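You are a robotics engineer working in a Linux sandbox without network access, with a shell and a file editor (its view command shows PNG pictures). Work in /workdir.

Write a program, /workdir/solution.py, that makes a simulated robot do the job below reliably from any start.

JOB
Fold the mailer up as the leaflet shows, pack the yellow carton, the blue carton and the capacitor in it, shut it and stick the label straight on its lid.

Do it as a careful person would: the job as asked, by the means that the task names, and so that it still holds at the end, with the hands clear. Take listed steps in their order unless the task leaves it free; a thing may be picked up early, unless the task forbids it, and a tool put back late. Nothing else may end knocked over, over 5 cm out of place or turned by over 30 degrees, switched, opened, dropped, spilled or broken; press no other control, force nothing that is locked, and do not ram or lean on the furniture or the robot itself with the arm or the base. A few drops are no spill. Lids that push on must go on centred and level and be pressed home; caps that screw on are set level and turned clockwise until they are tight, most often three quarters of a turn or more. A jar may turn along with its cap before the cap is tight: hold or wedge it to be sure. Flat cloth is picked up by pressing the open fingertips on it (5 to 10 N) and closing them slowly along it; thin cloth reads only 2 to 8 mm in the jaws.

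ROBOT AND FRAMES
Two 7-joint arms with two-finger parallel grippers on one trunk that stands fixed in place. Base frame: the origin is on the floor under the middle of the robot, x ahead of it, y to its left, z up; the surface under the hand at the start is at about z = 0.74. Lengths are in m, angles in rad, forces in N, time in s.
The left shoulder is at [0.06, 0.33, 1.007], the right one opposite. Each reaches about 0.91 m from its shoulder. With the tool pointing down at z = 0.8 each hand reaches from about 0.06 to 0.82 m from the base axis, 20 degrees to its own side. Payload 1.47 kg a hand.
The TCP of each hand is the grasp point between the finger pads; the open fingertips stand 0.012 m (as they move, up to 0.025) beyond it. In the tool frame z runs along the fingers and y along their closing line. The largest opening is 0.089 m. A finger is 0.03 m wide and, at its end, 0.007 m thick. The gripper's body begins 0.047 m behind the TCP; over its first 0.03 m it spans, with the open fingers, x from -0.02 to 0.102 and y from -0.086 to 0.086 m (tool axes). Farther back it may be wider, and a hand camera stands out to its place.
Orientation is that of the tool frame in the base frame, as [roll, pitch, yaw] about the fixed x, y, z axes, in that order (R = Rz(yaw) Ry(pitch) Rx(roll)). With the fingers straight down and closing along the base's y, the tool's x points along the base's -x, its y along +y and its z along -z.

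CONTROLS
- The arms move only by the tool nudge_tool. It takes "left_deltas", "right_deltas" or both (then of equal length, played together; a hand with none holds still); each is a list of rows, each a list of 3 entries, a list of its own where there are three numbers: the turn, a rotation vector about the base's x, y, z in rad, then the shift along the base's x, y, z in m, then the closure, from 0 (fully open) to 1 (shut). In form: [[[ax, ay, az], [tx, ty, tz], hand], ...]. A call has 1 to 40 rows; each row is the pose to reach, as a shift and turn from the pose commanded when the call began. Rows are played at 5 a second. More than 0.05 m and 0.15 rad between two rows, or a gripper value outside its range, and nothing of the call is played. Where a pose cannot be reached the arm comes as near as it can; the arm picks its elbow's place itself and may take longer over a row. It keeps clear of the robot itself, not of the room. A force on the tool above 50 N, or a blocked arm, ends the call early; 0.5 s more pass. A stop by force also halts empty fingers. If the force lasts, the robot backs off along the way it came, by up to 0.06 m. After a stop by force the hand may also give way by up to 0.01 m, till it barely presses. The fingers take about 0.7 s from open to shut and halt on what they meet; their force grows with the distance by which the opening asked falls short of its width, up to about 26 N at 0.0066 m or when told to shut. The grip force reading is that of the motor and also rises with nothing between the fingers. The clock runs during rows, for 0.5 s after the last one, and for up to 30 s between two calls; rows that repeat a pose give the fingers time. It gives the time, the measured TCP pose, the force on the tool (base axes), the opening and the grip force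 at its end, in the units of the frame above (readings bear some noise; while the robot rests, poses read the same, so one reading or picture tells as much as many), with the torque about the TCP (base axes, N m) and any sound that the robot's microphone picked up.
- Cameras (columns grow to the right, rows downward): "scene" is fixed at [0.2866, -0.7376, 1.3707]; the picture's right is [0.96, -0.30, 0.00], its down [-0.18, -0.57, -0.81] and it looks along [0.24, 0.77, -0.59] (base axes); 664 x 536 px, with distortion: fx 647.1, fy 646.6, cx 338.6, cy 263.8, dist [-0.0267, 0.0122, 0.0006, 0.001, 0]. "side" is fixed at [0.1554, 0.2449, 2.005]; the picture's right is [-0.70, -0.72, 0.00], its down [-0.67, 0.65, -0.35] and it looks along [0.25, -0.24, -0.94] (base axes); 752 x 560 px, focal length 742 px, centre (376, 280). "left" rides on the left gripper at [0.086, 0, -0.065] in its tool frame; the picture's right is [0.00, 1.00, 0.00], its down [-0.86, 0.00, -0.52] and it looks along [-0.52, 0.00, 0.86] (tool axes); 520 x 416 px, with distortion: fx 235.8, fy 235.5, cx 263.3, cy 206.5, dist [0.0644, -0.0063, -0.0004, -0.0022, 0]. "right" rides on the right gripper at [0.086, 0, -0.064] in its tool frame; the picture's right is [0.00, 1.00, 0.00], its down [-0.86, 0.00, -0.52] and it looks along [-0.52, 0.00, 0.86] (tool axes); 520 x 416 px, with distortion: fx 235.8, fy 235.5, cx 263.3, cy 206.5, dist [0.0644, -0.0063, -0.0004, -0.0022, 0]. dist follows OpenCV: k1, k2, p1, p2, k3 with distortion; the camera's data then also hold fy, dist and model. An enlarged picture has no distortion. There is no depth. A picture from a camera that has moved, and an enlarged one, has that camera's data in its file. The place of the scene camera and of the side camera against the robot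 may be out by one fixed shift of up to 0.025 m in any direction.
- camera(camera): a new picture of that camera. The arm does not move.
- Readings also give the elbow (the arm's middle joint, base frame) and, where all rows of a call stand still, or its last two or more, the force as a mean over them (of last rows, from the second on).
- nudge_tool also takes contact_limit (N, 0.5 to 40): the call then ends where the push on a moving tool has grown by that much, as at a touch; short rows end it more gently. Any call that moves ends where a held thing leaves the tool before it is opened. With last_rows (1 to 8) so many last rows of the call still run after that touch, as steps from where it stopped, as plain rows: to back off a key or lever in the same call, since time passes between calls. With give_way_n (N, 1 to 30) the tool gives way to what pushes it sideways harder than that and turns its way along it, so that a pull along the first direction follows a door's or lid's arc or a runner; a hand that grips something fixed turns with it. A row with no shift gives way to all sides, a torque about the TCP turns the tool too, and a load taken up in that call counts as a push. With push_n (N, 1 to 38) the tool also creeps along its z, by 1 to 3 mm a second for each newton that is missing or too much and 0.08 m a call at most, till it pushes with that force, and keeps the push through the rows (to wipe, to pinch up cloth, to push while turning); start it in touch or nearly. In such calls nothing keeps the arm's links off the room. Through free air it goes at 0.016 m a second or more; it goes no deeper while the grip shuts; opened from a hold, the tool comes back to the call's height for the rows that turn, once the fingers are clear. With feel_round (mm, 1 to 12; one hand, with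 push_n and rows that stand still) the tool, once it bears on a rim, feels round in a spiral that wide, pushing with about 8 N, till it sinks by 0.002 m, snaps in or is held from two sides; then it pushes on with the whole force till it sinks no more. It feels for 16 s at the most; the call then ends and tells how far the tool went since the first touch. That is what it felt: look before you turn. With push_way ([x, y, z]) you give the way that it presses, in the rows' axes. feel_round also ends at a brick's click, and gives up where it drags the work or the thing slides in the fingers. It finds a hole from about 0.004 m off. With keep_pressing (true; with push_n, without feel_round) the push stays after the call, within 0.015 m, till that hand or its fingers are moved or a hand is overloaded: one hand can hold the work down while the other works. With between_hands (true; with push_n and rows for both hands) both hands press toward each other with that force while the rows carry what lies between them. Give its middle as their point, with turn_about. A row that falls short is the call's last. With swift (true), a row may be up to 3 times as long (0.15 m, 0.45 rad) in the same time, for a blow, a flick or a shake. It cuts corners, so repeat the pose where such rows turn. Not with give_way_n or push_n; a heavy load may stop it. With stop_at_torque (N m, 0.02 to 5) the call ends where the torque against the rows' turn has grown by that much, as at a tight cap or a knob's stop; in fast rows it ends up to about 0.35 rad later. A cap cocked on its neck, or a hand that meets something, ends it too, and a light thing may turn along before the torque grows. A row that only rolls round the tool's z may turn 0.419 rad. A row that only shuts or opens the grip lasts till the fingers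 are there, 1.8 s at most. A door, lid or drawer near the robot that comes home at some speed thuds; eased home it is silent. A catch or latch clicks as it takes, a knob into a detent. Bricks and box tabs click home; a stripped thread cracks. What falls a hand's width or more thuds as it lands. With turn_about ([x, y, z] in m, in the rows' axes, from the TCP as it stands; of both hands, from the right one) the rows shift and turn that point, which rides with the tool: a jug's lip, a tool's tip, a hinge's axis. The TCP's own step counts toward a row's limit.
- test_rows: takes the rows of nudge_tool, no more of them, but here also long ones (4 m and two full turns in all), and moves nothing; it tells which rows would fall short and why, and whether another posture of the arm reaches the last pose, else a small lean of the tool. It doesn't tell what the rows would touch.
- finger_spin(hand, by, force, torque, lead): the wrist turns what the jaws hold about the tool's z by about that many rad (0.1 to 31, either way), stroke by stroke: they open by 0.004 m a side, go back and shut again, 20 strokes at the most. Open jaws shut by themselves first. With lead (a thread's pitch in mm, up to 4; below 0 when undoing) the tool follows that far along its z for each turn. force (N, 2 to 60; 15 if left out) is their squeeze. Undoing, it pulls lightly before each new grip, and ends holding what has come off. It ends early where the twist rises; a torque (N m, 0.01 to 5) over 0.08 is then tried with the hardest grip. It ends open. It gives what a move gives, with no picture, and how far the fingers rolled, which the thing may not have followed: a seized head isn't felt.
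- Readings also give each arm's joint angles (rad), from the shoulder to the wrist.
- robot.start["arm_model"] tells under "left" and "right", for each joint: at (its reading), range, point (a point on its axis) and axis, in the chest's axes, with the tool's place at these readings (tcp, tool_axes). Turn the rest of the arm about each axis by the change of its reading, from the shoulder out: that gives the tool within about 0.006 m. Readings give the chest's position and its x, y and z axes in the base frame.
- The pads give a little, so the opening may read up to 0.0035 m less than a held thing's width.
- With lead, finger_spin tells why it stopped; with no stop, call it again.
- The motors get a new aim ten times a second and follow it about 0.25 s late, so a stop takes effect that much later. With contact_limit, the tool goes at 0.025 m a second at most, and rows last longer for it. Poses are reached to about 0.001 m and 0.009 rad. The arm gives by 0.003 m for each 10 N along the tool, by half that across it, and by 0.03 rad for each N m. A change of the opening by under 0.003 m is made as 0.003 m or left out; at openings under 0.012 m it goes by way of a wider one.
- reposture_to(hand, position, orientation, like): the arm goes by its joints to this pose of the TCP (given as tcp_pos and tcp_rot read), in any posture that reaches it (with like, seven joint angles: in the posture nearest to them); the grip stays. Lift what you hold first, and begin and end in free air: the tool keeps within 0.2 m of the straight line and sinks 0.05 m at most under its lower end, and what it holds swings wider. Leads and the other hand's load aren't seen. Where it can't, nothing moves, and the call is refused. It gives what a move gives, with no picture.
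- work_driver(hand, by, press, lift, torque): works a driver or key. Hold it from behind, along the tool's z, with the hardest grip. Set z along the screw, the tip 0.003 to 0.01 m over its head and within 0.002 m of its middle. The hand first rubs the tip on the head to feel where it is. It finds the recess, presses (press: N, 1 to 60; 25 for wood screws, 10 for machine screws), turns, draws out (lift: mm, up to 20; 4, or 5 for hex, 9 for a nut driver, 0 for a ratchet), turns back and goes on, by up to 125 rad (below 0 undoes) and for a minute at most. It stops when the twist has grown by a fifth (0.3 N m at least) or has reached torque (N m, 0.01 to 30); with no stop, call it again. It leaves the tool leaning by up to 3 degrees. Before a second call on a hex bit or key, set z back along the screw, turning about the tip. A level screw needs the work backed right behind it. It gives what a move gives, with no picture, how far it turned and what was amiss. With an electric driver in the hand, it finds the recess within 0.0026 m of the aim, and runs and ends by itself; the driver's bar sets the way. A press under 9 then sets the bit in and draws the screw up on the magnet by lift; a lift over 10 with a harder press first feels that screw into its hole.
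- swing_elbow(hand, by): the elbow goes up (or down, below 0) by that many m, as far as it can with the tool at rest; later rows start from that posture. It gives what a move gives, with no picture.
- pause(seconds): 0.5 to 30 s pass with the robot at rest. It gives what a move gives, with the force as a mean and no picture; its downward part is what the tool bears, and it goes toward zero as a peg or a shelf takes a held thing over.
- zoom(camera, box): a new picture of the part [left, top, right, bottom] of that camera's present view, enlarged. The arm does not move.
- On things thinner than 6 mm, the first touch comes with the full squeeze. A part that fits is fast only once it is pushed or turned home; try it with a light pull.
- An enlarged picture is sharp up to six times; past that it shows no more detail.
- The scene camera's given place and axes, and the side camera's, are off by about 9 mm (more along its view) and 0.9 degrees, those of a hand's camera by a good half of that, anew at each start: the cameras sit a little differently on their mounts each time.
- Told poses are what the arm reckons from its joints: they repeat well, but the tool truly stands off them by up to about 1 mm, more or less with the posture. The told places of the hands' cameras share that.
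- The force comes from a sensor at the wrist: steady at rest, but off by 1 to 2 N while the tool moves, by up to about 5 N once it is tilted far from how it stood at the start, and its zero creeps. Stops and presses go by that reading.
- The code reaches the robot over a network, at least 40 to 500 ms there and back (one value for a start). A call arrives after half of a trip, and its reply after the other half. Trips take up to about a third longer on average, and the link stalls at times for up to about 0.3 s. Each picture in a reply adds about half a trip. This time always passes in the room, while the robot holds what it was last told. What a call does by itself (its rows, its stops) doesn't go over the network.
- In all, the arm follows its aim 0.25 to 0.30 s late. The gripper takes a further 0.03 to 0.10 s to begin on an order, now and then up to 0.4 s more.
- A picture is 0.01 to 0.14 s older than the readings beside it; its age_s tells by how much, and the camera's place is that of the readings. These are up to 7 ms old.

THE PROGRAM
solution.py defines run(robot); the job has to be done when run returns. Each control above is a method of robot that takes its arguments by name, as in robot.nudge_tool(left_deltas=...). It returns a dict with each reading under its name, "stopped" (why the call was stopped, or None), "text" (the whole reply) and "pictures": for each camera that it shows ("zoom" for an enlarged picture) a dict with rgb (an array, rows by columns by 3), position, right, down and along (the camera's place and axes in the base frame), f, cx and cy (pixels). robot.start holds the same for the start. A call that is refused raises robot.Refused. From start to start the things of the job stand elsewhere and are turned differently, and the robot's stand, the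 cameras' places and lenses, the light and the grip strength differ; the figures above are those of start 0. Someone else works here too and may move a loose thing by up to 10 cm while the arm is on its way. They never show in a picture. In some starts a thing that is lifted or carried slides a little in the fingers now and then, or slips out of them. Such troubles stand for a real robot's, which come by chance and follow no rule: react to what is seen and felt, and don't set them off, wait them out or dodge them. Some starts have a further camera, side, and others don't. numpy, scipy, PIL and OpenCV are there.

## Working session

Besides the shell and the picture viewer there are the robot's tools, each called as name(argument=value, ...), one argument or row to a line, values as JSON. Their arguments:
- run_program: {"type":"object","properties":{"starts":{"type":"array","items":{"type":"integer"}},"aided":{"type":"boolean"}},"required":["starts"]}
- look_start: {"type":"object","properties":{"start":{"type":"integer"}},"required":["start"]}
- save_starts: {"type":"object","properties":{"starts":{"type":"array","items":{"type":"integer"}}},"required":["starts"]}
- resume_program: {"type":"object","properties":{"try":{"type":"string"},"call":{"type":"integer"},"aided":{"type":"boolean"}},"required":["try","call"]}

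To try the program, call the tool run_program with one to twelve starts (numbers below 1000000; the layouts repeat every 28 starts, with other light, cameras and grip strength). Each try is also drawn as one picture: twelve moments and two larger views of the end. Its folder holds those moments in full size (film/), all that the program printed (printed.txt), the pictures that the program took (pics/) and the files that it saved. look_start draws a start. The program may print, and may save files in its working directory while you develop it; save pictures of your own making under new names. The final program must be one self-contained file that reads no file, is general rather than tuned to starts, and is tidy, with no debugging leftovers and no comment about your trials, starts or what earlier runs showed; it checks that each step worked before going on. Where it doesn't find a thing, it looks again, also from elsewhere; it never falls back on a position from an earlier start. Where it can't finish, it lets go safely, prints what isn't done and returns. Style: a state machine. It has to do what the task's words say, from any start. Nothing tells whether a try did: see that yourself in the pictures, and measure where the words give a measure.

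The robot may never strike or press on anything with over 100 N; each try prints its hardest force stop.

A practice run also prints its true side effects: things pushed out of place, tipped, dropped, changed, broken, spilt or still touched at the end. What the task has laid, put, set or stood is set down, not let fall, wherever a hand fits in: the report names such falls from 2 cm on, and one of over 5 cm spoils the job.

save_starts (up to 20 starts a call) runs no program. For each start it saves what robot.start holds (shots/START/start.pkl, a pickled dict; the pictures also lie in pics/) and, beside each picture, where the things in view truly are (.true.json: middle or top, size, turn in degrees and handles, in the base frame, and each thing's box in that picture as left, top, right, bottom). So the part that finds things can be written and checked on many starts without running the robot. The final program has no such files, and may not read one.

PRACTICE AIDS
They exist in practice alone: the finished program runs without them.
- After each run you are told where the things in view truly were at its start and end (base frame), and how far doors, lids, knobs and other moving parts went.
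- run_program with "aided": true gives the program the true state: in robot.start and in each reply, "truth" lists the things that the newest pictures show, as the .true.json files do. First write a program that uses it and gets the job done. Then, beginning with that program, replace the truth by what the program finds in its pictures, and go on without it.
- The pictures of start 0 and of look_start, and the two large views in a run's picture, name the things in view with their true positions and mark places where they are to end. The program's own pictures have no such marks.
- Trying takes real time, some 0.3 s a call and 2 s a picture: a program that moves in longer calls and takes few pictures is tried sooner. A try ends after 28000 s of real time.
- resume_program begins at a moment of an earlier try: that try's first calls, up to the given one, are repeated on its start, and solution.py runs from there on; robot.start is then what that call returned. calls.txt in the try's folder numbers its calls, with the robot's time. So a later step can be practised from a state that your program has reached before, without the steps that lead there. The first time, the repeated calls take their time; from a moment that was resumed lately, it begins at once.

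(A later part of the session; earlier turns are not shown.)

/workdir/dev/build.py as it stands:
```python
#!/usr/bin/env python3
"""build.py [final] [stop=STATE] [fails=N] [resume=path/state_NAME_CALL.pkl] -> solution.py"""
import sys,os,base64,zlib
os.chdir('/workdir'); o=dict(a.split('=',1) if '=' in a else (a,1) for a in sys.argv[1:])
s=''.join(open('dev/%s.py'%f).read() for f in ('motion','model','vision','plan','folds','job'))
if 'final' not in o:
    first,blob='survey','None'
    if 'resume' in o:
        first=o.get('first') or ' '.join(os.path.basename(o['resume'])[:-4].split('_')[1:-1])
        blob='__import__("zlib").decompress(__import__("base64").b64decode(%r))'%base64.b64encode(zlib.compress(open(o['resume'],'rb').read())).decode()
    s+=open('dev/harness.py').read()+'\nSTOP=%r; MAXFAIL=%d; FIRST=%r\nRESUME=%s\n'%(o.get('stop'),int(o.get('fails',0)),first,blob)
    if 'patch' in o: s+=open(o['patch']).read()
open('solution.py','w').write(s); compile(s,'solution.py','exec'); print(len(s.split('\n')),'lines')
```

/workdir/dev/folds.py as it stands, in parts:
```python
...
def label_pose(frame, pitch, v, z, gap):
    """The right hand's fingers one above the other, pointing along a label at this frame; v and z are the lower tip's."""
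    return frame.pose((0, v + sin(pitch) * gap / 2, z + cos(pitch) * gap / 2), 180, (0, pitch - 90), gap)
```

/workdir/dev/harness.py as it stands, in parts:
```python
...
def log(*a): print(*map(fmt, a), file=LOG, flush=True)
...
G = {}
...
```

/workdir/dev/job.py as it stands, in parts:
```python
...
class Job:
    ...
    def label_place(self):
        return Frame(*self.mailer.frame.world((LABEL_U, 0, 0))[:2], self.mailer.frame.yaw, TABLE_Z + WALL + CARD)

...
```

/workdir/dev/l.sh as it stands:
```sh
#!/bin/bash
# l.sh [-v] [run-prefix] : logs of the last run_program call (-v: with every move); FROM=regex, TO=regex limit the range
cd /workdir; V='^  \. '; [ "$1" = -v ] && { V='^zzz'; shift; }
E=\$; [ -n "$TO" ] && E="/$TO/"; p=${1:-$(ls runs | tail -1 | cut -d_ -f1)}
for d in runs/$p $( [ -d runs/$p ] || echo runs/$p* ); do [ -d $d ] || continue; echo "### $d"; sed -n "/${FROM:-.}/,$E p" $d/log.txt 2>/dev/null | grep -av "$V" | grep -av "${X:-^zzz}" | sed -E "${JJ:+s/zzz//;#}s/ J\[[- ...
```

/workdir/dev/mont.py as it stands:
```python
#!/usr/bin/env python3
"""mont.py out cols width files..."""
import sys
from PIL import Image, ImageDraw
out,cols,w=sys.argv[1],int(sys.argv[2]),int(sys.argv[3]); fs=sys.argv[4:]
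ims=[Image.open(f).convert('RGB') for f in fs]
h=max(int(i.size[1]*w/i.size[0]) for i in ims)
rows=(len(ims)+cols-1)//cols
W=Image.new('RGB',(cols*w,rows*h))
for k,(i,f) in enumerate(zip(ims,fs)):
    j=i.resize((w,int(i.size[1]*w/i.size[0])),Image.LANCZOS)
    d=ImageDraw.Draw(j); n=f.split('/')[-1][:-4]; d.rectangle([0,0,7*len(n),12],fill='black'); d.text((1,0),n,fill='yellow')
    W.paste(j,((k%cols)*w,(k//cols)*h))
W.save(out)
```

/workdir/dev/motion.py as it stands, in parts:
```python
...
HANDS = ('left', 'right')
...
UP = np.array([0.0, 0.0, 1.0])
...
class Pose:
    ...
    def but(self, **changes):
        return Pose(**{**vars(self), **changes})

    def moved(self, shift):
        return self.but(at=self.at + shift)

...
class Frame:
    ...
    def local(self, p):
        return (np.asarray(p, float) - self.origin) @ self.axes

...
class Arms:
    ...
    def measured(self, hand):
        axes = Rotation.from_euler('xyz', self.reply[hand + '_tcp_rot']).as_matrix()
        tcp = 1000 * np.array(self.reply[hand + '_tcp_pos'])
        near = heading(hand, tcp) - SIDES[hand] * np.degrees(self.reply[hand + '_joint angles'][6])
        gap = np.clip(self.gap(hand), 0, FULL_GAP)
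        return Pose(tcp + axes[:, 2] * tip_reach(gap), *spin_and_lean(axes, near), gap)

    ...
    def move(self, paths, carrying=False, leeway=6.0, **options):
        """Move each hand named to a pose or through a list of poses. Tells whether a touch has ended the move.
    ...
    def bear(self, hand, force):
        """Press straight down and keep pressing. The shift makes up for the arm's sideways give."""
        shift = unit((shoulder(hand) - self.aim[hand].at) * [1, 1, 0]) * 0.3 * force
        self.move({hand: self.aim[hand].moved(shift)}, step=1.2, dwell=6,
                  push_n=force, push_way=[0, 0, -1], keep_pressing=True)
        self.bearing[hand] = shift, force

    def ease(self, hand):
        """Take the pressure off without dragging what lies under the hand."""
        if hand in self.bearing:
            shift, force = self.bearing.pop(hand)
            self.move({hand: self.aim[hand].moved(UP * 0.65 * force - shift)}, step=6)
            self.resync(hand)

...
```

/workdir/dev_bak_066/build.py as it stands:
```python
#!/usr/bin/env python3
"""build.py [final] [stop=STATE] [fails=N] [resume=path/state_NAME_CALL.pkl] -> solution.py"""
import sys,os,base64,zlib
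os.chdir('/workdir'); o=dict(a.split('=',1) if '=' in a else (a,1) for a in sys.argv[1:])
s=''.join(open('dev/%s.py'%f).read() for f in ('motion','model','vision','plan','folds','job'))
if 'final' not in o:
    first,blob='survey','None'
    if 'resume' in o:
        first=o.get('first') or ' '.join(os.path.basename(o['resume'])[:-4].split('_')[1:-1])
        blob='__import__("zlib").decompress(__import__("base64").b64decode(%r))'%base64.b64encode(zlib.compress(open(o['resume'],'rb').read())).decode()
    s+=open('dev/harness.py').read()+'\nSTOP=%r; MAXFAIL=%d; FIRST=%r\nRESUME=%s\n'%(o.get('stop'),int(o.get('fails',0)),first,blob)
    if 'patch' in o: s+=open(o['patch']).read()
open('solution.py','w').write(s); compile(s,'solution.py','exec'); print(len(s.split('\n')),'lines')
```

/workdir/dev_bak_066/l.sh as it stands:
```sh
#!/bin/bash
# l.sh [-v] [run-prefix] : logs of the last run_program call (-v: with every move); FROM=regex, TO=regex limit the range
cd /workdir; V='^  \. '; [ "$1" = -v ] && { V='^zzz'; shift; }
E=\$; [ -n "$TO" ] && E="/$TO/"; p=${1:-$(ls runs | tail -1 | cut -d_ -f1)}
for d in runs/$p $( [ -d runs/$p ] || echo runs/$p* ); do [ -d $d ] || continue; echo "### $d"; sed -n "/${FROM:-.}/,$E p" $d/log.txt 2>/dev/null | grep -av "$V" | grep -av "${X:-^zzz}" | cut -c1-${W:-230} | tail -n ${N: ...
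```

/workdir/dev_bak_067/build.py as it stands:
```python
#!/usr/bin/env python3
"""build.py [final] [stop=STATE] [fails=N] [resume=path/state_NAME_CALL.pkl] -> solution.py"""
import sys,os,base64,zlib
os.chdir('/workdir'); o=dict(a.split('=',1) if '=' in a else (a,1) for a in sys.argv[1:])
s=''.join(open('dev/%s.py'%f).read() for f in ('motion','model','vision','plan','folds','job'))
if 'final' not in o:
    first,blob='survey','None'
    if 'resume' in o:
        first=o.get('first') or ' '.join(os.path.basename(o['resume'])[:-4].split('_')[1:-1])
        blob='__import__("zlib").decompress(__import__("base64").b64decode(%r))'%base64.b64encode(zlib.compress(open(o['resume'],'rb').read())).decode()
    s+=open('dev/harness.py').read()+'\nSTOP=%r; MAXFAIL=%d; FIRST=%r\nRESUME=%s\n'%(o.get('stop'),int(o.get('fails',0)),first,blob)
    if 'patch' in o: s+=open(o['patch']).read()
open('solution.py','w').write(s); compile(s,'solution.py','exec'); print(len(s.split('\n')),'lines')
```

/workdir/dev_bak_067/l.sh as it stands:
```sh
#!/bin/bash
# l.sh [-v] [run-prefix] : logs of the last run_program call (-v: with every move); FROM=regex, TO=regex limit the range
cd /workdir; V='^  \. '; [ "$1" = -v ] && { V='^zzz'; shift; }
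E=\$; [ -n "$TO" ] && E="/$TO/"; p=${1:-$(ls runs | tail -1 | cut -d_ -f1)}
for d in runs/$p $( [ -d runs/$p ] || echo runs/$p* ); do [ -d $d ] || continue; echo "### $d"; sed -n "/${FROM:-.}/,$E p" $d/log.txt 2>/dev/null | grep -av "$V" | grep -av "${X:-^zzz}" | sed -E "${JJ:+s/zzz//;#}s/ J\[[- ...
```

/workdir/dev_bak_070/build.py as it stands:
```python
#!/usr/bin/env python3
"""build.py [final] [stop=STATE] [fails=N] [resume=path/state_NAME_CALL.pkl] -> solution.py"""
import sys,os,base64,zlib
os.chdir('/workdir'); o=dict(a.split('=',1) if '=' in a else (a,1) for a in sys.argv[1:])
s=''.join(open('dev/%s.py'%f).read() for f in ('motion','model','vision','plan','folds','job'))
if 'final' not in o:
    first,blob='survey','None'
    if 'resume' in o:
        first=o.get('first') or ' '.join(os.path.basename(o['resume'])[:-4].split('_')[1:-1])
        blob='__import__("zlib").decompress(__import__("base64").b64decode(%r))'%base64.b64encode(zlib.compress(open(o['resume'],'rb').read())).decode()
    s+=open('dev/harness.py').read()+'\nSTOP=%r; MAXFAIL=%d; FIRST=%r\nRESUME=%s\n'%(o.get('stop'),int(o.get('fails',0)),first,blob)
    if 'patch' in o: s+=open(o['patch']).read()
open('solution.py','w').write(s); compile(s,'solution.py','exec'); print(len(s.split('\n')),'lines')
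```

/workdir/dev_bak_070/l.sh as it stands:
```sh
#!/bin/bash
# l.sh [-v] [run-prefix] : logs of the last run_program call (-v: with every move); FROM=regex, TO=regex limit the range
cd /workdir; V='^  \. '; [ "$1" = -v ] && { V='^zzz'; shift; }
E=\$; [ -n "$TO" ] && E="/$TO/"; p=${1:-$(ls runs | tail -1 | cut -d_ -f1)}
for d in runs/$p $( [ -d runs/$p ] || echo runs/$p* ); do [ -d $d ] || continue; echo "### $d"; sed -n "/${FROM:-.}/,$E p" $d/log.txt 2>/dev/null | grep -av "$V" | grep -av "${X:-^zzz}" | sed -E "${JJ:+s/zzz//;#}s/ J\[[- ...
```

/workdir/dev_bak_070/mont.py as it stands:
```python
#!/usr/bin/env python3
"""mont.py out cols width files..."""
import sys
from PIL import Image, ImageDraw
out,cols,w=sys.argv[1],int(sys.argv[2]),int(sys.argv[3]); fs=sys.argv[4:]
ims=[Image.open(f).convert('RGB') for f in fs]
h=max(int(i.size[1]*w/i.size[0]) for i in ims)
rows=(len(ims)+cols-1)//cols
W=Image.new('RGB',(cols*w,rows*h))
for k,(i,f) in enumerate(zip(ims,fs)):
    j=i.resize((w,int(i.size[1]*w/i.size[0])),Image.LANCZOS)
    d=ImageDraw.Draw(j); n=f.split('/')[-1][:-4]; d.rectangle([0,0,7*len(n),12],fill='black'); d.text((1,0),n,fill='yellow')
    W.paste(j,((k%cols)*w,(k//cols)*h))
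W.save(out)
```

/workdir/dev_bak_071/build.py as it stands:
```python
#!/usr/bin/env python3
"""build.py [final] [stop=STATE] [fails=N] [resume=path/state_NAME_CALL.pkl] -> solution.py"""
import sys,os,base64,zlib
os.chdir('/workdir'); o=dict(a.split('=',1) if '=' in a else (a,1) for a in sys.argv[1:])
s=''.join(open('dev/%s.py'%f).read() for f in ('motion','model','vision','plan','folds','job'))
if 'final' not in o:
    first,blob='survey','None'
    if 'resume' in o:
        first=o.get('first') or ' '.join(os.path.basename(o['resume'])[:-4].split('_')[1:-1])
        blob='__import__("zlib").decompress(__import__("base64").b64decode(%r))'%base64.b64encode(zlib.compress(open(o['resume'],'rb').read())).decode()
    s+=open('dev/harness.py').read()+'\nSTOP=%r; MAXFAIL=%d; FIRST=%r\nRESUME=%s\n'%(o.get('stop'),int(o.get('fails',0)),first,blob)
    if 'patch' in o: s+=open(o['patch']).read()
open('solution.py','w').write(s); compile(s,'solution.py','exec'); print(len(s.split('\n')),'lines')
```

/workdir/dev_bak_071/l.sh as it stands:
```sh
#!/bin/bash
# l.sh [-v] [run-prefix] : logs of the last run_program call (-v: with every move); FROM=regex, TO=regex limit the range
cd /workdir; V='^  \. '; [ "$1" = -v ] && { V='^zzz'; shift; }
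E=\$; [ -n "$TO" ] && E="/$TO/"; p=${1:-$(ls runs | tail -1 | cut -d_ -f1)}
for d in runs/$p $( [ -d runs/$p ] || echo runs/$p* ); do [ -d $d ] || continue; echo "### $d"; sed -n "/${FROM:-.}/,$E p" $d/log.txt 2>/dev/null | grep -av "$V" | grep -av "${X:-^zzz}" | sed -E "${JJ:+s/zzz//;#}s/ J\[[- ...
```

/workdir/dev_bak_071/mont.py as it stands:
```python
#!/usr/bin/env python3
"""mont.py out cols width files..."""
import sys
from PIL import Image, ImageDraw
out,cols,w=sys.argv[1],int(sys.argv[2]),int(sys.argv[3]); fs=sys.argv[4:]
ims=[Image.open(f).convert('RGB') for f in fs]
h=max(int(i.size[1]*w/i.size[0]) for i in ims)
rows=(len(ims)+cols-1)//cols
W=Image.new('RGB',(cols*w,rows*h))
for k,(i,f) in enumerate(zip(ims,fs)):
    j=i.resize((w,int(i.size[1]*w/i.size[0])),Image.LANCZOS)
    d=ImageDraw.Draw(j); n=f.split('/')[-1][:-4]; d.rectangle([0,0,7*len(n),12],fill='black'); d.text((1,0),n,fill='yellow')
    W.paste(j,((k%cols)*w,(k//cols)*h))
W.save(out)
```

resume_program(
  try="runs/073_start55",
  call=480,
  aided=true,
)

```text
start 55: the program ran to its end; ended at 1088 s after 24 calls; force stops 0; side effects: none; picture: runs/074_start55/film.png
truly, at the start (base frame, m): mailer middle [0.539, 0.081, 0.741], turned 104.0 degrees; yellow carton middle [0.75, 0.25, 0.749], turned -29.0 degrees; mailer inside top [0.535, 0.08, 0.743], turned 104.0 degrees; blue carton middle [0.763, 0.14, 0.748], turned 176.0 degrees; capacitor middle [0.469, 0.35, 0.749], turned -154.0 degrees; label middle [0.463, -0.336, 0.816], turned -89.0 degrees; mailer left lid wing middle [0.407, -0.051, 0.741], turned to 0.0 degrees (shut 90.0, open 0.0); mailer right back ear middle [0.436, 0.164, 0.741], turned to 0.0 degrees (shut 90.0, open 0.0); mailer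 right lid wing middle [0.36, 0.135, 0.741], turned to 0.0 degrees (shut 90.0, open 0.0); mailer right wall top middle [0.503, 0.225, 0.741], turned to -0.0 degrees (shut 90.0, open 0.0); mailer right inner wall middle [0.495, 0.256, 0.741], turned to -0.0 degrees (shut 90.0, open 0.0); mailer right outer wall middle [0.511, 0.193, 0.741], turned to -0.0 degrees (shut 90.0, open 0.0); mailer left back ear middle [0.488, -0.04, 0.741], turned to 0.0 degrees (shut 90.0, open 0.0); mailer tuck flap middle [0.31, 0.023, 0.741], turned to -0.0 degrees (shut 90.0, open 0.0); mailer lid middle [0.384, 0.042, 0.741], turned to -0.0 degrees (shut 90.0, open 0.0); mailer back wall middle [0.461, 0.061, 0.741], turned to -0.0 degrees (shut 90.0, open 0.0)
truly, at the end (base frame, m): mailer middle [0.532, 0.105, 0.741], turned -84.0 degrees; yellow carton middle [0.525, 0.152, 0.752], turned 6.0 degrees; mailer inside top [0.536, 0.105, 0.743], turned -84.0 degrees; blue carton middle [0.533, 0.061, 0.751], turned 96.0 degrees; capacitor middle [0.529, 0.107, 0.752], turned -174.0 degrees; label middle [0.531, 0.085, 0.8], turned -85.0 degrees; mailer lid middle [0.532, 0.105, 0.798], turned to 91.5 degrees (shut 90.0, open 0.0); mailer right wall top middle [0.54, 0.022, 0.8], turned to 92.8 degrees (shut 90.0, open 0.0); mailer back wall middle [0.582, 0.11, 0.771], turned to 91.1 degrees (shut 90.0, open 0.0); mailer right lid wing middle [0.541, 0.032, 0.777], turned to 94.0 degrees (shut 90.0, open 0.0); mailer right inner wall middle [0.54, 0.026, 0.772], turned to 86.5 degrees (shut 90.0, open 0.0); mailer right back ear middle [0.569, 0.026, 0.769], turned to 89.5 degrees (shut 90.0, open 0.0); mailer right outer wall middle [0.541, 0.019, 0.771], turned to 89.5 degrees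 (shut 90.0, open 0.0); mailer tuck flap middle [0.483, 0.099, 0.77], turned to 88.1 degrees (shut 90.0, open 0.0); mailer front wall middle [0.48, 0.099, 0.771], turned to 89.3 degrees (shut 90.0, open 0.0); mailer right front ear middle [0.511, 0.019, 0.77], turned to 89.4 degrees (shut 90.0, open 0.0)
truly, parts that move: mailer left lid wing turns from 90 (shut) to 0 (open) degrees: 0 at the start, -0.2 to 162 on the way, 94.9 at the end; mailer right back ear turns from 90 (shut) to 0 (open) degrees: 0 at the start, -21.4 to 141.6 on the way, 89.5 at the end; mailer right lid wing turns from 90 (shut) to 0 (open) degrees: 0 at the start, 0 to 160.9 on the way, 94 at the end; mailer right wall top turns from 90 (shut) to 0 (open) degrees: -0 at the start, -0.9 to 99.5 on the way, 92.8 at the end; mailer right inner wall turns from 90 (shut) to 0 (open) degrees: -0 at the start, -0 to 108.8 on the way, 86.5 at the end; mailer right outer wall turns from 90 (shut) to 0 (open) degrees: -0 at the start, -0 to 90.4 on the way, 89.5 at the end; mailer left back ear turns from 90 (shut) to 0 (open) degrees: 0 at the start, -21.4 to 141.1 on the way, 89.5 at the end; mailer tuck flap turns from 90 (shut) to 0 (open) degrees: -0 at the start, -0.6 to 128 on the way, 88.1 at the end
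```

```bash
cd /workdir; N=70 W=330 dev/l.sh -v 074_start55; ls runs/074_start55/pics
```

```text
### runs/074_start55
right_force: [0.2, 0.0, 0.6]
right_torque: [0.01, 0.07, 0.01]
right_finger_gap: 0.0099
right_grip_force: 0.3
right_joint angles: [1.11, 0.016, 0.094, 2.363, -1.614, 0.99, 0.728]
right_elbow: [0.081, -0.2771, 1.2991]
left joint
  . 497 t1085 back_out l [19.9,20.3,78] [0.1,1.1,0.4] g0.0 | M [-0.1,1.7,1] 
LAB up 498 True [19.7,-1.1,60] {'size': [0.05, 0.068, 0.0], 'yaw': -85.0, 'tilt': 3, 'foot_top_z': [0.798, 0.802]}
time: 1084.7
left_tcp_pos: [0.5523, 0.0866, 0.8424]
left_tcp_rot: [3.14, -0.002, 1.658]
left_force: [1.1, 0.0, 0.4]
left_torque: [0.02, 0.19, -0.02]
left_finger_gap: 0.0
left_grip_force: 21.8
left_joint angles: [1.114, 0.527, -0.742, 1.864, 0.438, 0.92, 1.824]
left_elbow: [0.1719, 0.183, 1.2409]
right_tcp_pos: [0.3897, 0.0713, 0.9665]
right_tcp_rot: [1.951, 0.003, 1.658]
right_force: [0.1, 0.1, 0.5]
right_torque: [0.01, 0.04, 0.0]
right_finger_gap: 0.0099
right_grip_force: 0.0
right_joint angles: [1.11, 0.016, 0.094, 2.363, -1.614, 0.99, 0.728]
right_elbow: [0.081, -0.2771, 1.2991]
left joints
  . 499 t1086 back_out l [19.8,20.2,85.8] [0.1,1.1,0.4] g0.0 | M [-0.1,1.7,1] 
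LAB up 500 True [19.7,-1.1,60] {'size': [0.05, 0.068, 0.0], 'yaw': -85.0, 'tilt': 3, 'foot_top_z': [0.798, 0.802]}
time: 1085.9
left_tcp_pos: [0.5522, 0.0867, 0.8502]
left_tcp_rot: [3.14, -0.002, 1.658]
left_force: [1.1, 0.0, 0.4]
left_torque: [0.01, 0.19, -0.02]
left_finger_gap: 0.0
left_grip_force: 21.5
left_joint angles: [1.119, 0.513, -0.749, 1.859, 0.426, 0.935, 1.833]
left_elbow: [0.17, 0.186, 1.243]
right_tcp_pos: [0.3897, 0.0712, 0.9665]
right_tcp_rot: [1.951, 0.003, 1.658]
right_force: [0.1, 0.1, 0.6]
right_torque: [0.0, 0.06, -0.01]
right_finger_gap: 0.0099
right_grip_force: 0.1
right_joint angles: [1.11, 0.016, 0.094, 2.363, -1.614, 0.99, 0.728]
right_elbow: [0.081, -0.2771, 1.2991]
left joints 
  . 501 t1087 back_out l [19.4,20,94.6] [-0,1.1,0.4] g0.0 | M [-0.1,1.7,1] 
LAB up 502 True [19.7,-1.1,60] {'size': [0.05, 0.068, 0.0], 'yaw': -85.0, 'tilt': 3, 'foot_top_z': [0.798, 0.802]}
time: 1086.9
left_tcp_pos: [0.5519, 0.0871, 0.859]
left_tcp_rot: [3.14, -0.002, 1.656]
left_force: [1.1, 0.1, 0.4]
left_torque: [0.01, 0.2, -0.03]
left_finger_gap: 0.0
left_grip_force: 22.1
left_joint angles: [1.124, 0.499, -0.757, 1.854, 0.412, 0.953, 1.841]
left_elbow: [0.1669, 0.1889, 1.2463]
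right_tcp_pos: [0.3897, 0.0712, 0.9665]
right_tcp_rot: [1.951, 0.003, 1.658]
right_force: [0.0, 0.1, 0.5]
right_torque: [0.0, 0.03, -0.01]
right_finger_gap: 0.0099
right_grip_force: 0.1
right_joint angles: [1.11, 0.016, 0.094, 2.363, -1.614, 0.99, 0.728]
right_elbow: [0.081, -0.2771, 1.2991]
left joint
  . 503 t1088 back_out l [19.4,20,93.9] [0.3,1.1,0.5] g20.0 | M [-0.1,1.7,1] 
LAB open 504 True [19.7,-1.1,60] {'size': [0.05, 0.068, 0.0], 'yaw': -85.0, 'tilt': 3, 'foot_top_z': [0.798, 0.802]}
== end call 504 t1088 real55
19:14:32
541_zoom.json
541_zoom.png
548_zoom.json
548_zoom.png
550_zoom.json
550_zoom.png
552_zoom.json
552_zoom.png
554_zoom.json
554_zoom.png
556_zoom.json
556_zoom.png
558_zoom.json
558_zoom.png
560_zoom.json
560_zoom.png
```

```bash
cd /workdir; grep -a '^  \. \|laid' runs/074_start55/log.txt | sed -E 's/ J\[[-0-9,]*\]//g' | cut -c1-220 | head -12; python3 - <<'E'
import re
E
```

```text
  . 482 t1060 stick_label r [20.2,-22.1,147.6] [-0.4,-0.2,0.4] g0.3 | lid=91 Rtop=93 F=89 tuck=88 Rw=94 Rfe=89 Rin=86 Ltop=88 Rout=90 Lw=95 LAB [19.3,-6.1,136] yaw-0 tilt 46 
  . 483 t1064 stick_label r [20.9,-21.7,71.9] [-0,-0.1,0.7] g0.3 | Rbe=90 B=91 LAB [19.6,-2.1,66] yaw-0 tilt 16 
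  . 484 t1066 view_from l [71.1,-0.2,197.7] [0.7,0.4,0.3] g0.0 | 
  laid 485 sup 0.99 [-1,-1,-0.2,17.3] true [-0.4,-2.1,-0]
  . 487 t1072 pin l [19.3,20.2,63.7] [0.1,1.4,0.6] g0.0 | 
  . 488 t1075 bear l [19.7,19.2,61] [-0.1,0.1,8.2] g0.0 | 
  . 489 t1076 stick_label l [19.8,19.3,61.1] [-0.4,0.3,7.4] g0.0 r [20.7,-22.1,75.8] [-0.1,0,0.6] g9.9 | LAB [19.6,-2.1,63] yaw-0 tilt 16 
  . 490 t1079 stick_label l [19.8,19.3,61.1] [-0.3,0.4,7.3] g0.0 r [20.8,-50.7,76] [-0.4,0.3,0.4] g9.9 | LAB [19.5,-3.1,60] yaw-0 tilt 3 
  . 491 t1082 stick_label l [19.8,19.4,61.1] [-0.6,0.1,7.8] g0.0 r [21,-120.3,217.4] [-0.2,0.2,0.6] g9.9 | LAB [19.5,-3.1,60] yaw-0 tilt 3 
  . 493 t1082 ease l [19.4,20,61.7] [0.2,0.6,0.6] g0.0 | 
  . 495 t1084 back_out l [20.2,20.2,70.3] [0.2,1.1,0.5] g0.0 | M [-0.1,1.7,1] 
  . 497 t1085 back_out l [19.9,20.3,78] [0.1,1.1,0.4] g0.0 | M [-0.1,1.7,1] 
```

View /workdir/runs/074_start55/pics/548_zoom.png

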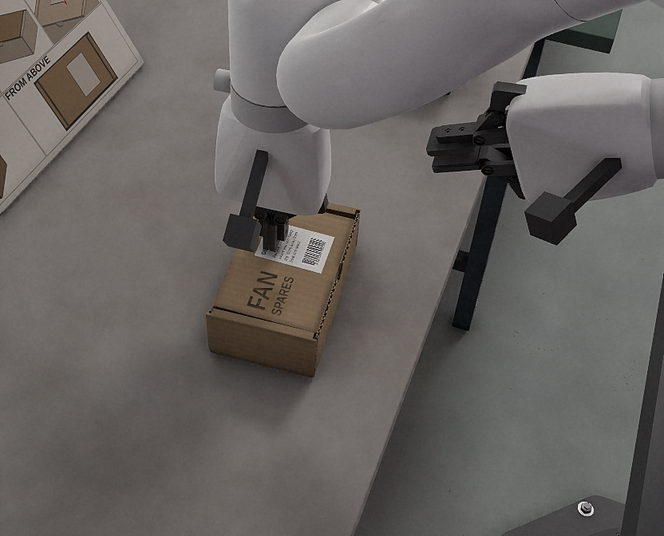

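```bash
cd /workdir; cat > /tmp/p.py <<'E'

def lab(tag):
    r = G['r']; z = r.zoom(camera='scene', box=[250, 180, 480, 366]); t = r.T['label']; F = G['job'].mailer.frame
    log('LAB', tag, r.calls, 'label' in r.fresh, F.local(1000 * np.array(t['centre'])), {k: v for k, v in t.items() if k not in ('name', 'centre', 'box')})
def stick_label(self):
    a = self.arms; a.reply = self.robot.start; hand = 'left'
    for h in HANDS: a.aim[h] = a.measured(h)
    a.aim['left'].gap = 0
    lab('before')
    for k in range(3):
        a.move({hand: a.aim[hand].moved(UP * 8)}); lab('up')
    a.move({hand: a.aim[hand].but(gap=20)}); lab('open')
    raise Halt
Job.stick_label = stick_label
E
python3 dev/build.py resume=runs/073_start55/state_stick_480.pkl patch=/tmp/p.py
```

```text
2113 lines
```

resume_program(
  try="runs/073_start55",
  call=491,
  aided=true,
)

```text
start 55: the program ran to its end; ended at 1086 s after 9 calls; force stops 0; side effects: sp label is still touched; picture: runs/075_start55/film.png
truly, at the start (base frame, m): mailer middle [0.539, 0.081, 0.741], turned 104.0 degrees; yellow carton middle [0.75, 0.25, 0.749], turned -29.0 degrees; mailer inside top [0.535, 0.08, 0.743], turned 104.0 degrees; blue carton middle [0.763, 0.14, 0.748], turned 176.0 degrees; capacitor middle [0.469, 0.35, 0.749], turned -154.0 degrees; label middle [0.463, -0.336, 0.816], turned -89.0 degrees; mailer left lid wing middle [0.407, -0.051, 0.741], turned to 0.0 degrees (shut 90.0, open 0.0); mailer right back ear middle [0.436, 0.164, 0.741], turned to 0.0 degrees (shut 90.0, open 0.0); mailer right lid wing middle [0.36, 0.135, 0.741], turned to 0.0 degrees (shut 90.0, open 0.0); mailer right wall top middle [0.503, 0.225, 0.741], turned to -0.0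 degrees (shut 90.0, open 0.0); mailer right inner wall middle [0.495, 0.256, 0.741], turned to -0.0 degrees (shut 90.0, open 0.0); mailer right outer wall middle [0.511, 0.193, 0.741], turned to -0.0 degrees (shut 90.0, open 0.0); mailer left back ear middle [0.488, -0.04, 0.741], turned to 0.0 degrees (shut 90.0, open 0.0); mailer tuck flap middle [0.31, 0.023, 0.741], turned to -0.0 degrees (shut 90.0, open 0.0); mailer lid middle [0.384, 0.042, 0.741], turned to -0.0 degrees (shut 90.0, open 0.0); mailer back wall middle [0.461, 0.061, 0.741], turned to -0.0 degrees (shut 90.0, open 0.0)
truly, at the end (base frame, m): mailer middle [0.53, 0.104, 0.741], turned -85.0 degrees; label middle [0.541, 0.086, 0.811], turned -87.0 degrees; mailer lid middle [0.53, 0.105, 0.798], turned to 91.4 degrees (shut 90.0, open 0.0); mailer right wall top middle [0.538, 0.022, 0.8], turned to 92.8 degrees (shut 90.0, open 0.0); mailer back wall middle [0.581, 0.109, 0.771], turned to 91.1 degrees (shut 90.0, open 0.0); mailer right lid wing middle [0.538, 0.032, 0.777], turned to 94.0 degrees (shut 90.0, open 0.0); mailer right inner wall middle [0.537, 0.026, 0.772], turned to 86.5 degrees (shut 90.0, open 0.0); mailer right outer wall middle [0.538, 0.019, 0.771], turned to 89.5 degrees (shut 90.0, open 0.0); mailer tuck flap middle [0.481, 0.1, 0.77], turned to 88.1 degrees (shut 90.0, open 0.0); mailer front wall middle [0.478, 0.1, 0.771], turned to 89.3 degrees (shut 90.0, open 0.0); mailer right front ear middle [0.509, 0.019, 0.77], turned to 89.4 degrees (shut 90.0, open 0.0); mailer left wall top middle [0.522, 0.187, 0.801], turned to 88.3 degrees (shut 90.0, open 0.0); mailer left lid wing middle [0.524, 0.177, 0.777], turned to 94.8 degrees (shut 90.0, open 0.0); mailer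 left inner wall middle [0.523, 0.183, 0.772], turned to 91.0 degrees (shut 90.0, open 0.0); mailer left outer wall middle [0.522, 0.19, 0.771], turned to 89.5 degrees (shut 90.0, open 0.0); mailer left front ear middle [0.493, 0.184, 0.77], turned to 89.4 degrees (shut 90.0, open 0.0)
truly, parts that move: mailer left lid wing turns from 90 (shut) to 0 (open) degrees: 0 at the start, 0 to 94.9 on the way, 94.8 at the end; mailer right back ear turns from 90 (shut) to 0 (open) degrees: 0 at the start, 0 to 0 on the way, 0 at the end; mailer right lid wing turns from 90 (shut) to 0 (open) degrees: 0 at the start, 0 to 94 on the way, 94 at the end; mailer right wall top turns from 90 (shut) to 0 (open) degrees: -0 at the start, -0 to 92.8 on the way, 92.8 at the end; mailer right inner wall turns from 90 (shut) to 0 (open) degrees: -0 at the start, -0 to 86.5 on the way, 86.5 at the end; mailer right outer wall turns from 90 (shut) to 0 (open) degrees: -0 at the start, -0 to 89.5 on the way, 89.5 at the end; mailer left back ear turns from 90 (shut) to 0 (open) degrees: 0 at the start, 0 to 0 on the way, 0 at the end; mailer tuck flap turns from 90 (shut) to 0 (open) degrees: -0 at the start, -0 to 88.1 on the way, 88.1 at the end
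```

```bash
cd /workdir; N=70 W=250 dev/l.sh -v 075_start55; ls runs/075_start55/pics; cd runs/075_start55/pics; python3 ../../../dev/mont.py /workdir/v/m.png 3 560 $(ls *zoom.png)
```

```text
### runs/075_start55
== stick call 480 t1081 real0 J [55,-36,-41,131,-23,79,123] [17,-43,-38,171,-78,9,-39]
LAB before 481 True [19.5,-3.1,60] {'size': [0.05, 0.068, 0.0], 'yaw': -85.0, 'tilt': 3, 'foot_top_z': [0.798, 0.802]}
  . 482 t1082 stick_label l [18.5,17.5,63.8] [0.1,1.1,0.4] g0.0 | lid=92 B=91 Rtop=93 Rin=86 Rout=90 tuck=88 F=89 Rfe=89 Lw=95 Ltop=88 Lout=90 Lfe=89 LAB [18.4,-4,61] yaw-0 tilt 7 
LAB up 483 True [18.4,-4,61] {'size': [0.05, 0.068, 0.0], 'yaw': -85.0, 'tilt': 7, 'foot_top_z': [0.796, 0.806]}
  . 484 t1084 stick_label l [18.4,17.9,73.2] [0.1,1,0.5] g0.0 | LAB [18.5,-3,66] yaw-1 tilt 17 
LAB up 485 True [18.5,-3,66] {'size': [0.05, 0.068, 0.0], 'yaw': -86.0, 'tilt': 17, 'foot_top_z': [0.794, 0.819]}
  . 486 t1085 stick_label l [18.4,18.1,81] [0.2,1.2,0.4] g0.0 | Rw=94 LAB [19.6,-2.1,72] yaw-2 tilt 25 
LAB up 487 True [19.6,-2.1,72] {'size': [0.05, 0.068, 0.0], 'yaw': -87.0, 'tilt': 25, 'foot_top_z': [0.795, 0.83]}
  . 488 t1086 stick_label l [18.3,18.2,80.2] [0.2,1.1,0.5] g20.0 | LAB [19.6,9,71] yaw-2 tilt 24 
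LAB open 489 True [19.6,9,71] {'size': [0.05, 0.068, 0.0], 'yaw': -87.0, 'tilt': 24, 'foot_top_z': [0.795, 0.828]}
== end call 489 t1086 real11
19:17:36
550_zoom.json
550_zoom.png
552_zoom.json
552_zoom.png
554_zoom.json
554_zoom.png
556_zoom.json
556_zoom.png
558_zoom.json
558_zoom.png
```

View /workdir/v/m.png

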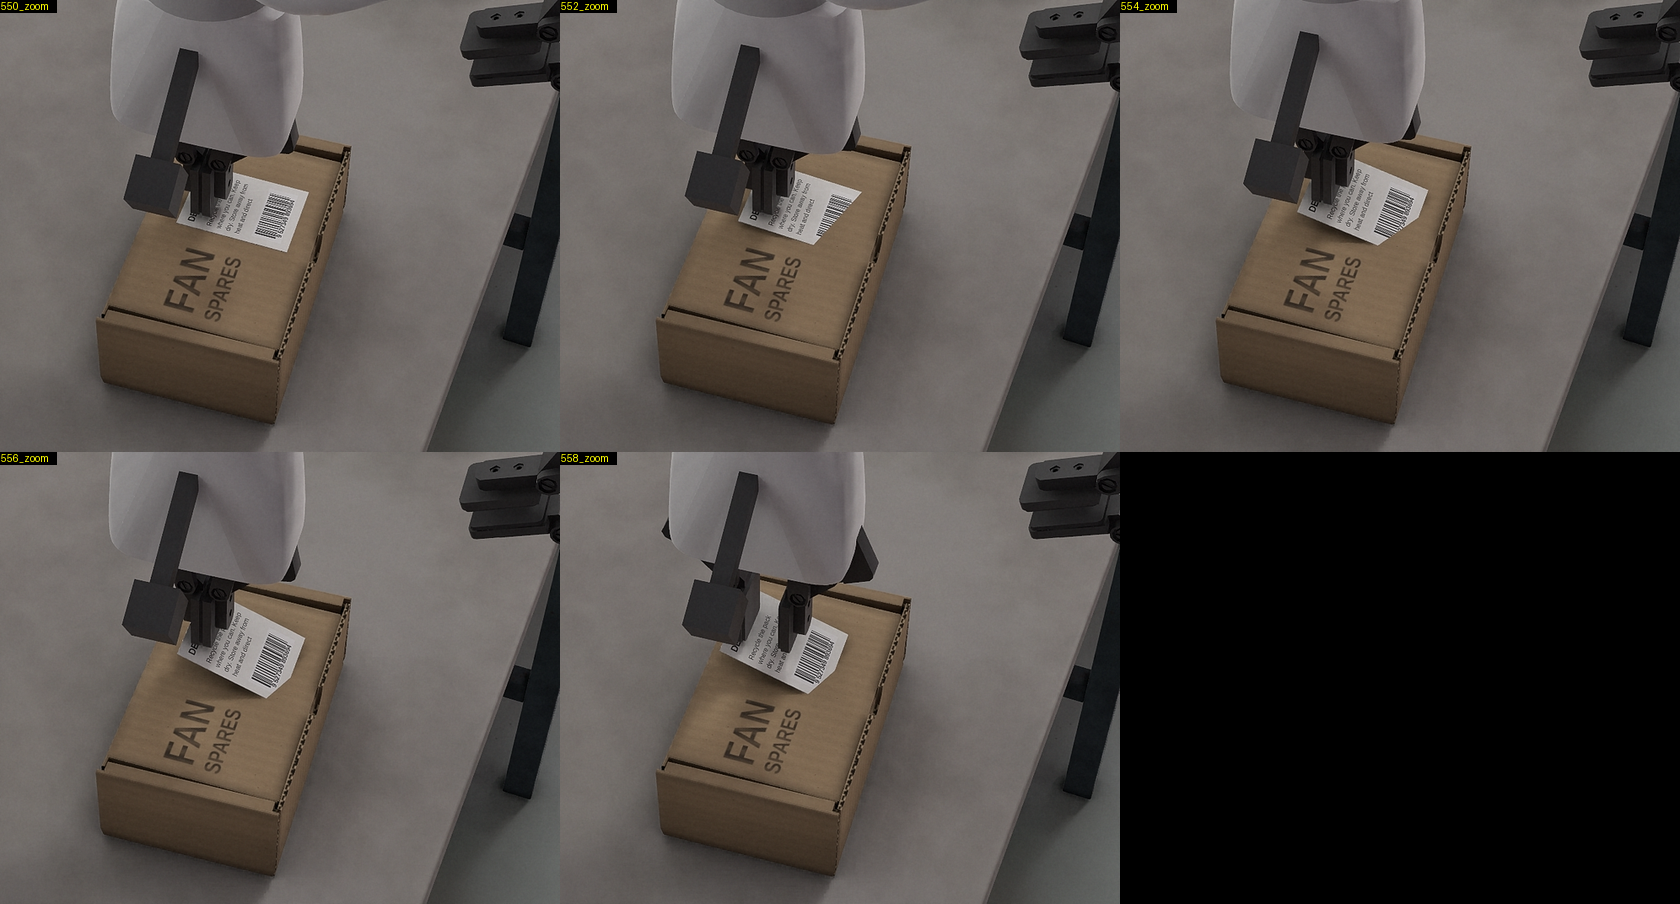

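```bash
cd /workdir
cat > /tmp/lab.py <<'E'

def lab(tag, pic=False):
    r = G['r']
    if pic: r.zoom(camera='scene', box=[250, 180, 480, 366])
    t = r.T['label']; F = G['job'].mailer.frame
    log('LAB', tag, r.calls, 'label' in r.fresh, F.local(1000 * np.array(t['centre'])), 'yaw', t['yaw'] - F.yaw, 'tilt', t['tilt'], t['foot_top_z'])
def take_over(self):
    a = self.arms; a.reply = self.robot.start
    for h in HANDS: a.aim[h] = a.measured(h)
    a.aim['left'].gap = 0
E
cat /tmp/lab.py > /tmp/p.py; cat >> /tmp/p.py <<'E'
def stick_label(self):
    take_over(self); a = self.arms; hand = 'left'; P = self.label_place()
    lay = lambda v, z: label_pose(P, 30, v, z, 0)
    a.move({'right': [lay(-60, 60), lay(-24, 25), lay(-24, 8)]}, step=15)
    a.bear('right', 6)
    lab('before', 1)
    for k in range(8):
        a.move({hand: a.aim[hand].moved(UP * (2 if k < 5 else 6))}, dwell=3)
    lab('up', 1)
    a.ease('right')
    for k in range(3):
        a.move({'right': a.aim['right'].moved(UP * 6)}, dwell=3)
    lab('off', 1)
    raise Halt
Job.stick_label = stick_label
E
python3 dev/build.py resume=runs/073_start55/state_stick_480.pkl patch=/tmp/p.py
```

```text
2124 lines
```

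resume_program(
  try="runs/073_start55",
  call=491,
  aided=true,
)

```text
start 55: the program ran to its end; ended at 1104 s after 17 calls; force stops 0; side effects: none; picture: runs/076_start55/film.png
truly, at the start (base frame, m): mailer middle [0.539, 0.081, 0.741], turned 104.0 degrees; yellow carton middle [0.75, 0.25, 0.749], turned -29.0 degrees; mailer inside top [0.535, 0.08, 0.743], turned 104.0 degrees; blue carton middle [0.763, 0.14, 0.748], turned 176.0 degrees; capacitor middle [0.469, 0.35, 0.749], turned -154.0 degrees; label middle [0.463, -0.336, 0.816], turned -89.0 degrees; mailer left lid wing middle [0.407, -0.051, 0.741], turned to 0.0 degrees (shut 90.0, open 0.0); mailer right back ear middle [0.436, 0.164, 0.741], turned to 0.0 degrees (shut 90.0, open 0.0); mailer right lid wing middle [0.36, 0.135, 0.741], turned to 0.0 degrees (shut 90.0, open 0.0); mailer right wall top middle [0.503, 0.225, 0.741], turned to -0.0 degrees (shut 90.0, open 0.0); mailer right inner wall middle [0.495, 0.256, 0.741], turned to -0.0 degrees (shut 90.0, open 0.0); mailer right outer wall middle [0.511, 0.193, 0.741], turned to -0.0 degrees (shut 90.0, open 0.0); mailer left back ear middle [0.488, -0.04, 0.741], turned to 0.0 degrees (shut 90.0, open 0.0); mailer tuck flap middle [0.31, 0.023, 0.741], turned to -0.0 degrees (shut 90.0, open 0.0); mailer lid middle [0.384, 0.042, 0.741], turned to -0.0 degrees (shut 90.0, open 0.0); mailer back wall middle [0.461, 0.061, 0.741], turned to -0.0 degrees (shut 90.0, open 0.0)
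truly, at the end (base frame, m): mailer middle [0.53, 0.105, 0.741], turned -85.0 degrees; label middle [0.529, 0.085, 0.8], turned -85.0 degrees; mailer lid middle [0.531, 0.105, 0.798], turned to 91.5 degrees (shut 90.0, open 0.0); mailer front wall middle [0.479, 0.1, 0.771], turned to 89.3 degrees (shut 90.0, open 0.0); mailer tuck flap middle [0.482, 0.1, 0.77], turned to 88.1 degrees (shut 90.0, open 0.0); mailer right wall top middle [0.538, 0.022, 0.8], turned to 92.7 degrees (shut 90.0, open 0.0); mailer back wall middle [0.581, 0.109, 0.771], turned to 91.1 degrees (shut 90.0, open 0.0); mailer right lid wing middle [0.538, 0.032, 0.777], turned to 94.0 degrees (shut 90.0, open 0.0); mailer right inner wall middle [0.538, 0.026, 0.772], turned to 86.6 degrees (shut 90.0, open 0.0); mailer right outer wall middle [0.538, 0.019, 0.771], turned to 89.5 degrees (shut 90.0, open 0.0); mailer left wall top middle [0.522, 0.187, 0.801], turned to 88.2 degrees (shut 90.0, open 0.0); mailer left lid wing middle [0.525, 0.177, 0.777], turned to 94.8 degrees (shut 90.0, open 0.0); mailer left front ear middle [0.493, 0.184, 0.77], turned to 89.4 degrees (shut 90.0, open 0.0); mailer left inner wall middle [0.523, 0.183, 0.772], turned to 91.1 degrees (shut 90.0, open 0.0); mailer left outer wall middle [0.522, 0.19, 0.771], turned to 89.5 degrees (shut 90.0, open 0.0); mailer leaflet middle [0.954, 0.016, 0.873], turned -94.0 degrees
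truly, parts that move: mailer left lid wing turns from 90 (shut) to 0 (open) degrees: 0 at the start, 0 to 94.8 on the way, 94.8 at the end; mailer right back ear turns from 90 (shut) to 0 (open) degrees: 0 at the start, 0 to 0 on the way, 0 at the end; mailer right lid wing turns from 90 (shut) to 0 (open) degrees: 0 at the start, 0 to 94 on the way, 94 at the end; mailer right wall top turns from 90 (shut) to 0 (open) degrees: -0 at the start, -0 to 92.8 on the way, 92.7 at the end; mailer right inner wall turns from 90 (shut) to 0 (open) degrees: -0 at the start, -0 to 86.6 on the way, 86.6 at the end; mailer right outer wall turns from 90 (shut) to 0 (open) degrees: -0 at the start, -0 to 89.5 on the way, 89.5 at the end; mailer left back ear turns from 90 (shut) to 0 (open) degrees: 0 at the start, 0 to 0 on the way, 0 at the end; mailer tuck flap turns from 90 (shut) to 0 (open) degrees: -0 at the start, -0 to 88.1 on the way, 88.1 at the end
```

```bash
cd /workdir; N=70 W=200 dev/l.sh -v
```

```text
### runs/076_start55
== stick call 480 t1081 real0 J [55,-36,-41,131,-23,79,123] [17,-43,-38,171,-78,9,-39]
  . 481 t1085 stick_label r [20.5,-24.1,69.7] [-0.1,-0.1,0.8] g0.0 | lid=92 F=89 tuck=88 B=91 Rtop=93 Rin=86 Rout=90 Lw=95 Ltop=88 Lin=91 Lout=90 LAB [19.5,-3.1,60] yaw-0 tilt 3 
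  . 482 t1087 bear r [20.9,-25.1,64.7] [1,-1.5,5.4] g0.0 | 
LAB before 483 True [19.5,-3.1,60] yaw -0.04 tilt 3 [0.798, 0.802]
  . 484 t1089 stick_label l [19.5,19.3,61] [-0,1.3,5.2] g0.0 r [20.9,-25.1,64.7] [0.3,-1.4,5.4] g0.0 | Lfe=89 LAB [19.5,-3.1,60] yaw-0 tilt 3 
  . 485 t1090 stick_label l [18.9,18.4,61] [0.6,2.5,2.7] g0.0 r [20.9,-25.1,64.7] [0.3,-1.4,5.5] g0.0 | LAB [19.5,-3.1,60] yaw-0 tilt 3 
  . 486 t1092 stick_label l [18.7,17.7,62.1] [0.1,1.2,0.6] g0.0 r [20.8,-25.1,64.8] [0.3,-1.4,5.5] g0.0 | LAB [19.5,-3.1,60] yaw-0 tilt 3 
  . 487 t1093 stick_label l [18.9,17.6,64.4] [0.1,1.1,0.6] g0.0 r [20.8,-25.1,64.8] [0.3,-1.4,5.5] g0.0 | LAB [19.5,-3.1,60] yaw-0 tilt 3 
  . 488 t1094 stick_label l [19,17.6,66.4] [0.1,1.1,0.6] g0.0 r [20.8,-25,64.8] [0.2,-1.3,5.5] g0.0 | LAB [19.5,-3.1,60] yaw-0 tilt 3 
  . 489 t1096 stick_label l [18.5,17.9,72.2] [0.1,1.2,0.5] g0.0 r [20.8,-25,64.8] [0.2,-1.3,5.4] g0.0 | LAB [19.5,-3.1,60] yaw-0 tilt 3 
  . 490 t1097 stick_label l [18,18,78.3] [0.2,1.2,0.5] g0.0 r [20.8,-25,64.8] [0.2,-1.3,5.4] g0.0 | LAB [19.5,-3.1,60] yaw-0 tilt 3 
  . 491 t1098 stick_label l [19.2,17.7,84.1] [0.1,1.1,0.6] g0.0 r [20.8,-25,64.8] [0.2,-1.2,5.4] g0.0 | LAB [19.5,-3.1,60] yaw-0 tilt 3 
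LAB up 492 True [19.5,-3.1,60] yaw -0.04 tilt 3 [0.798, 0.802]
  . 493 t1099 ease r [20.5,-24.5,64.7] [0.2,-0.8,1.3] g0.0 | Rw=94 
  . 494 t1101 stick_label r [20.2,-23.4,70.9] [-0.3,0,0.7] g0.0 | LAB [19.5,-3.1,60] yaw-0 tilt 3 
  . 495 t1102 stick_label r [19.9,-23.4,76.5] [-0,-0,0.6] g0.0 | LAB [19.5,-3.1,60] yaw-0 tilt 3 
  . 496 t1104 stick_label r [20.2,-23.6,82.3] [-0.2,0.1,0.5] g0.0 | LAB [19.5,-3.1,60] yaw-0 tilt 3 
LAB off 497 True [19.5,-3.1,60] yaw -0.04 tilt 3 [0.798, 0.802]
== end call 497 t1104 real37
19:19:27
```

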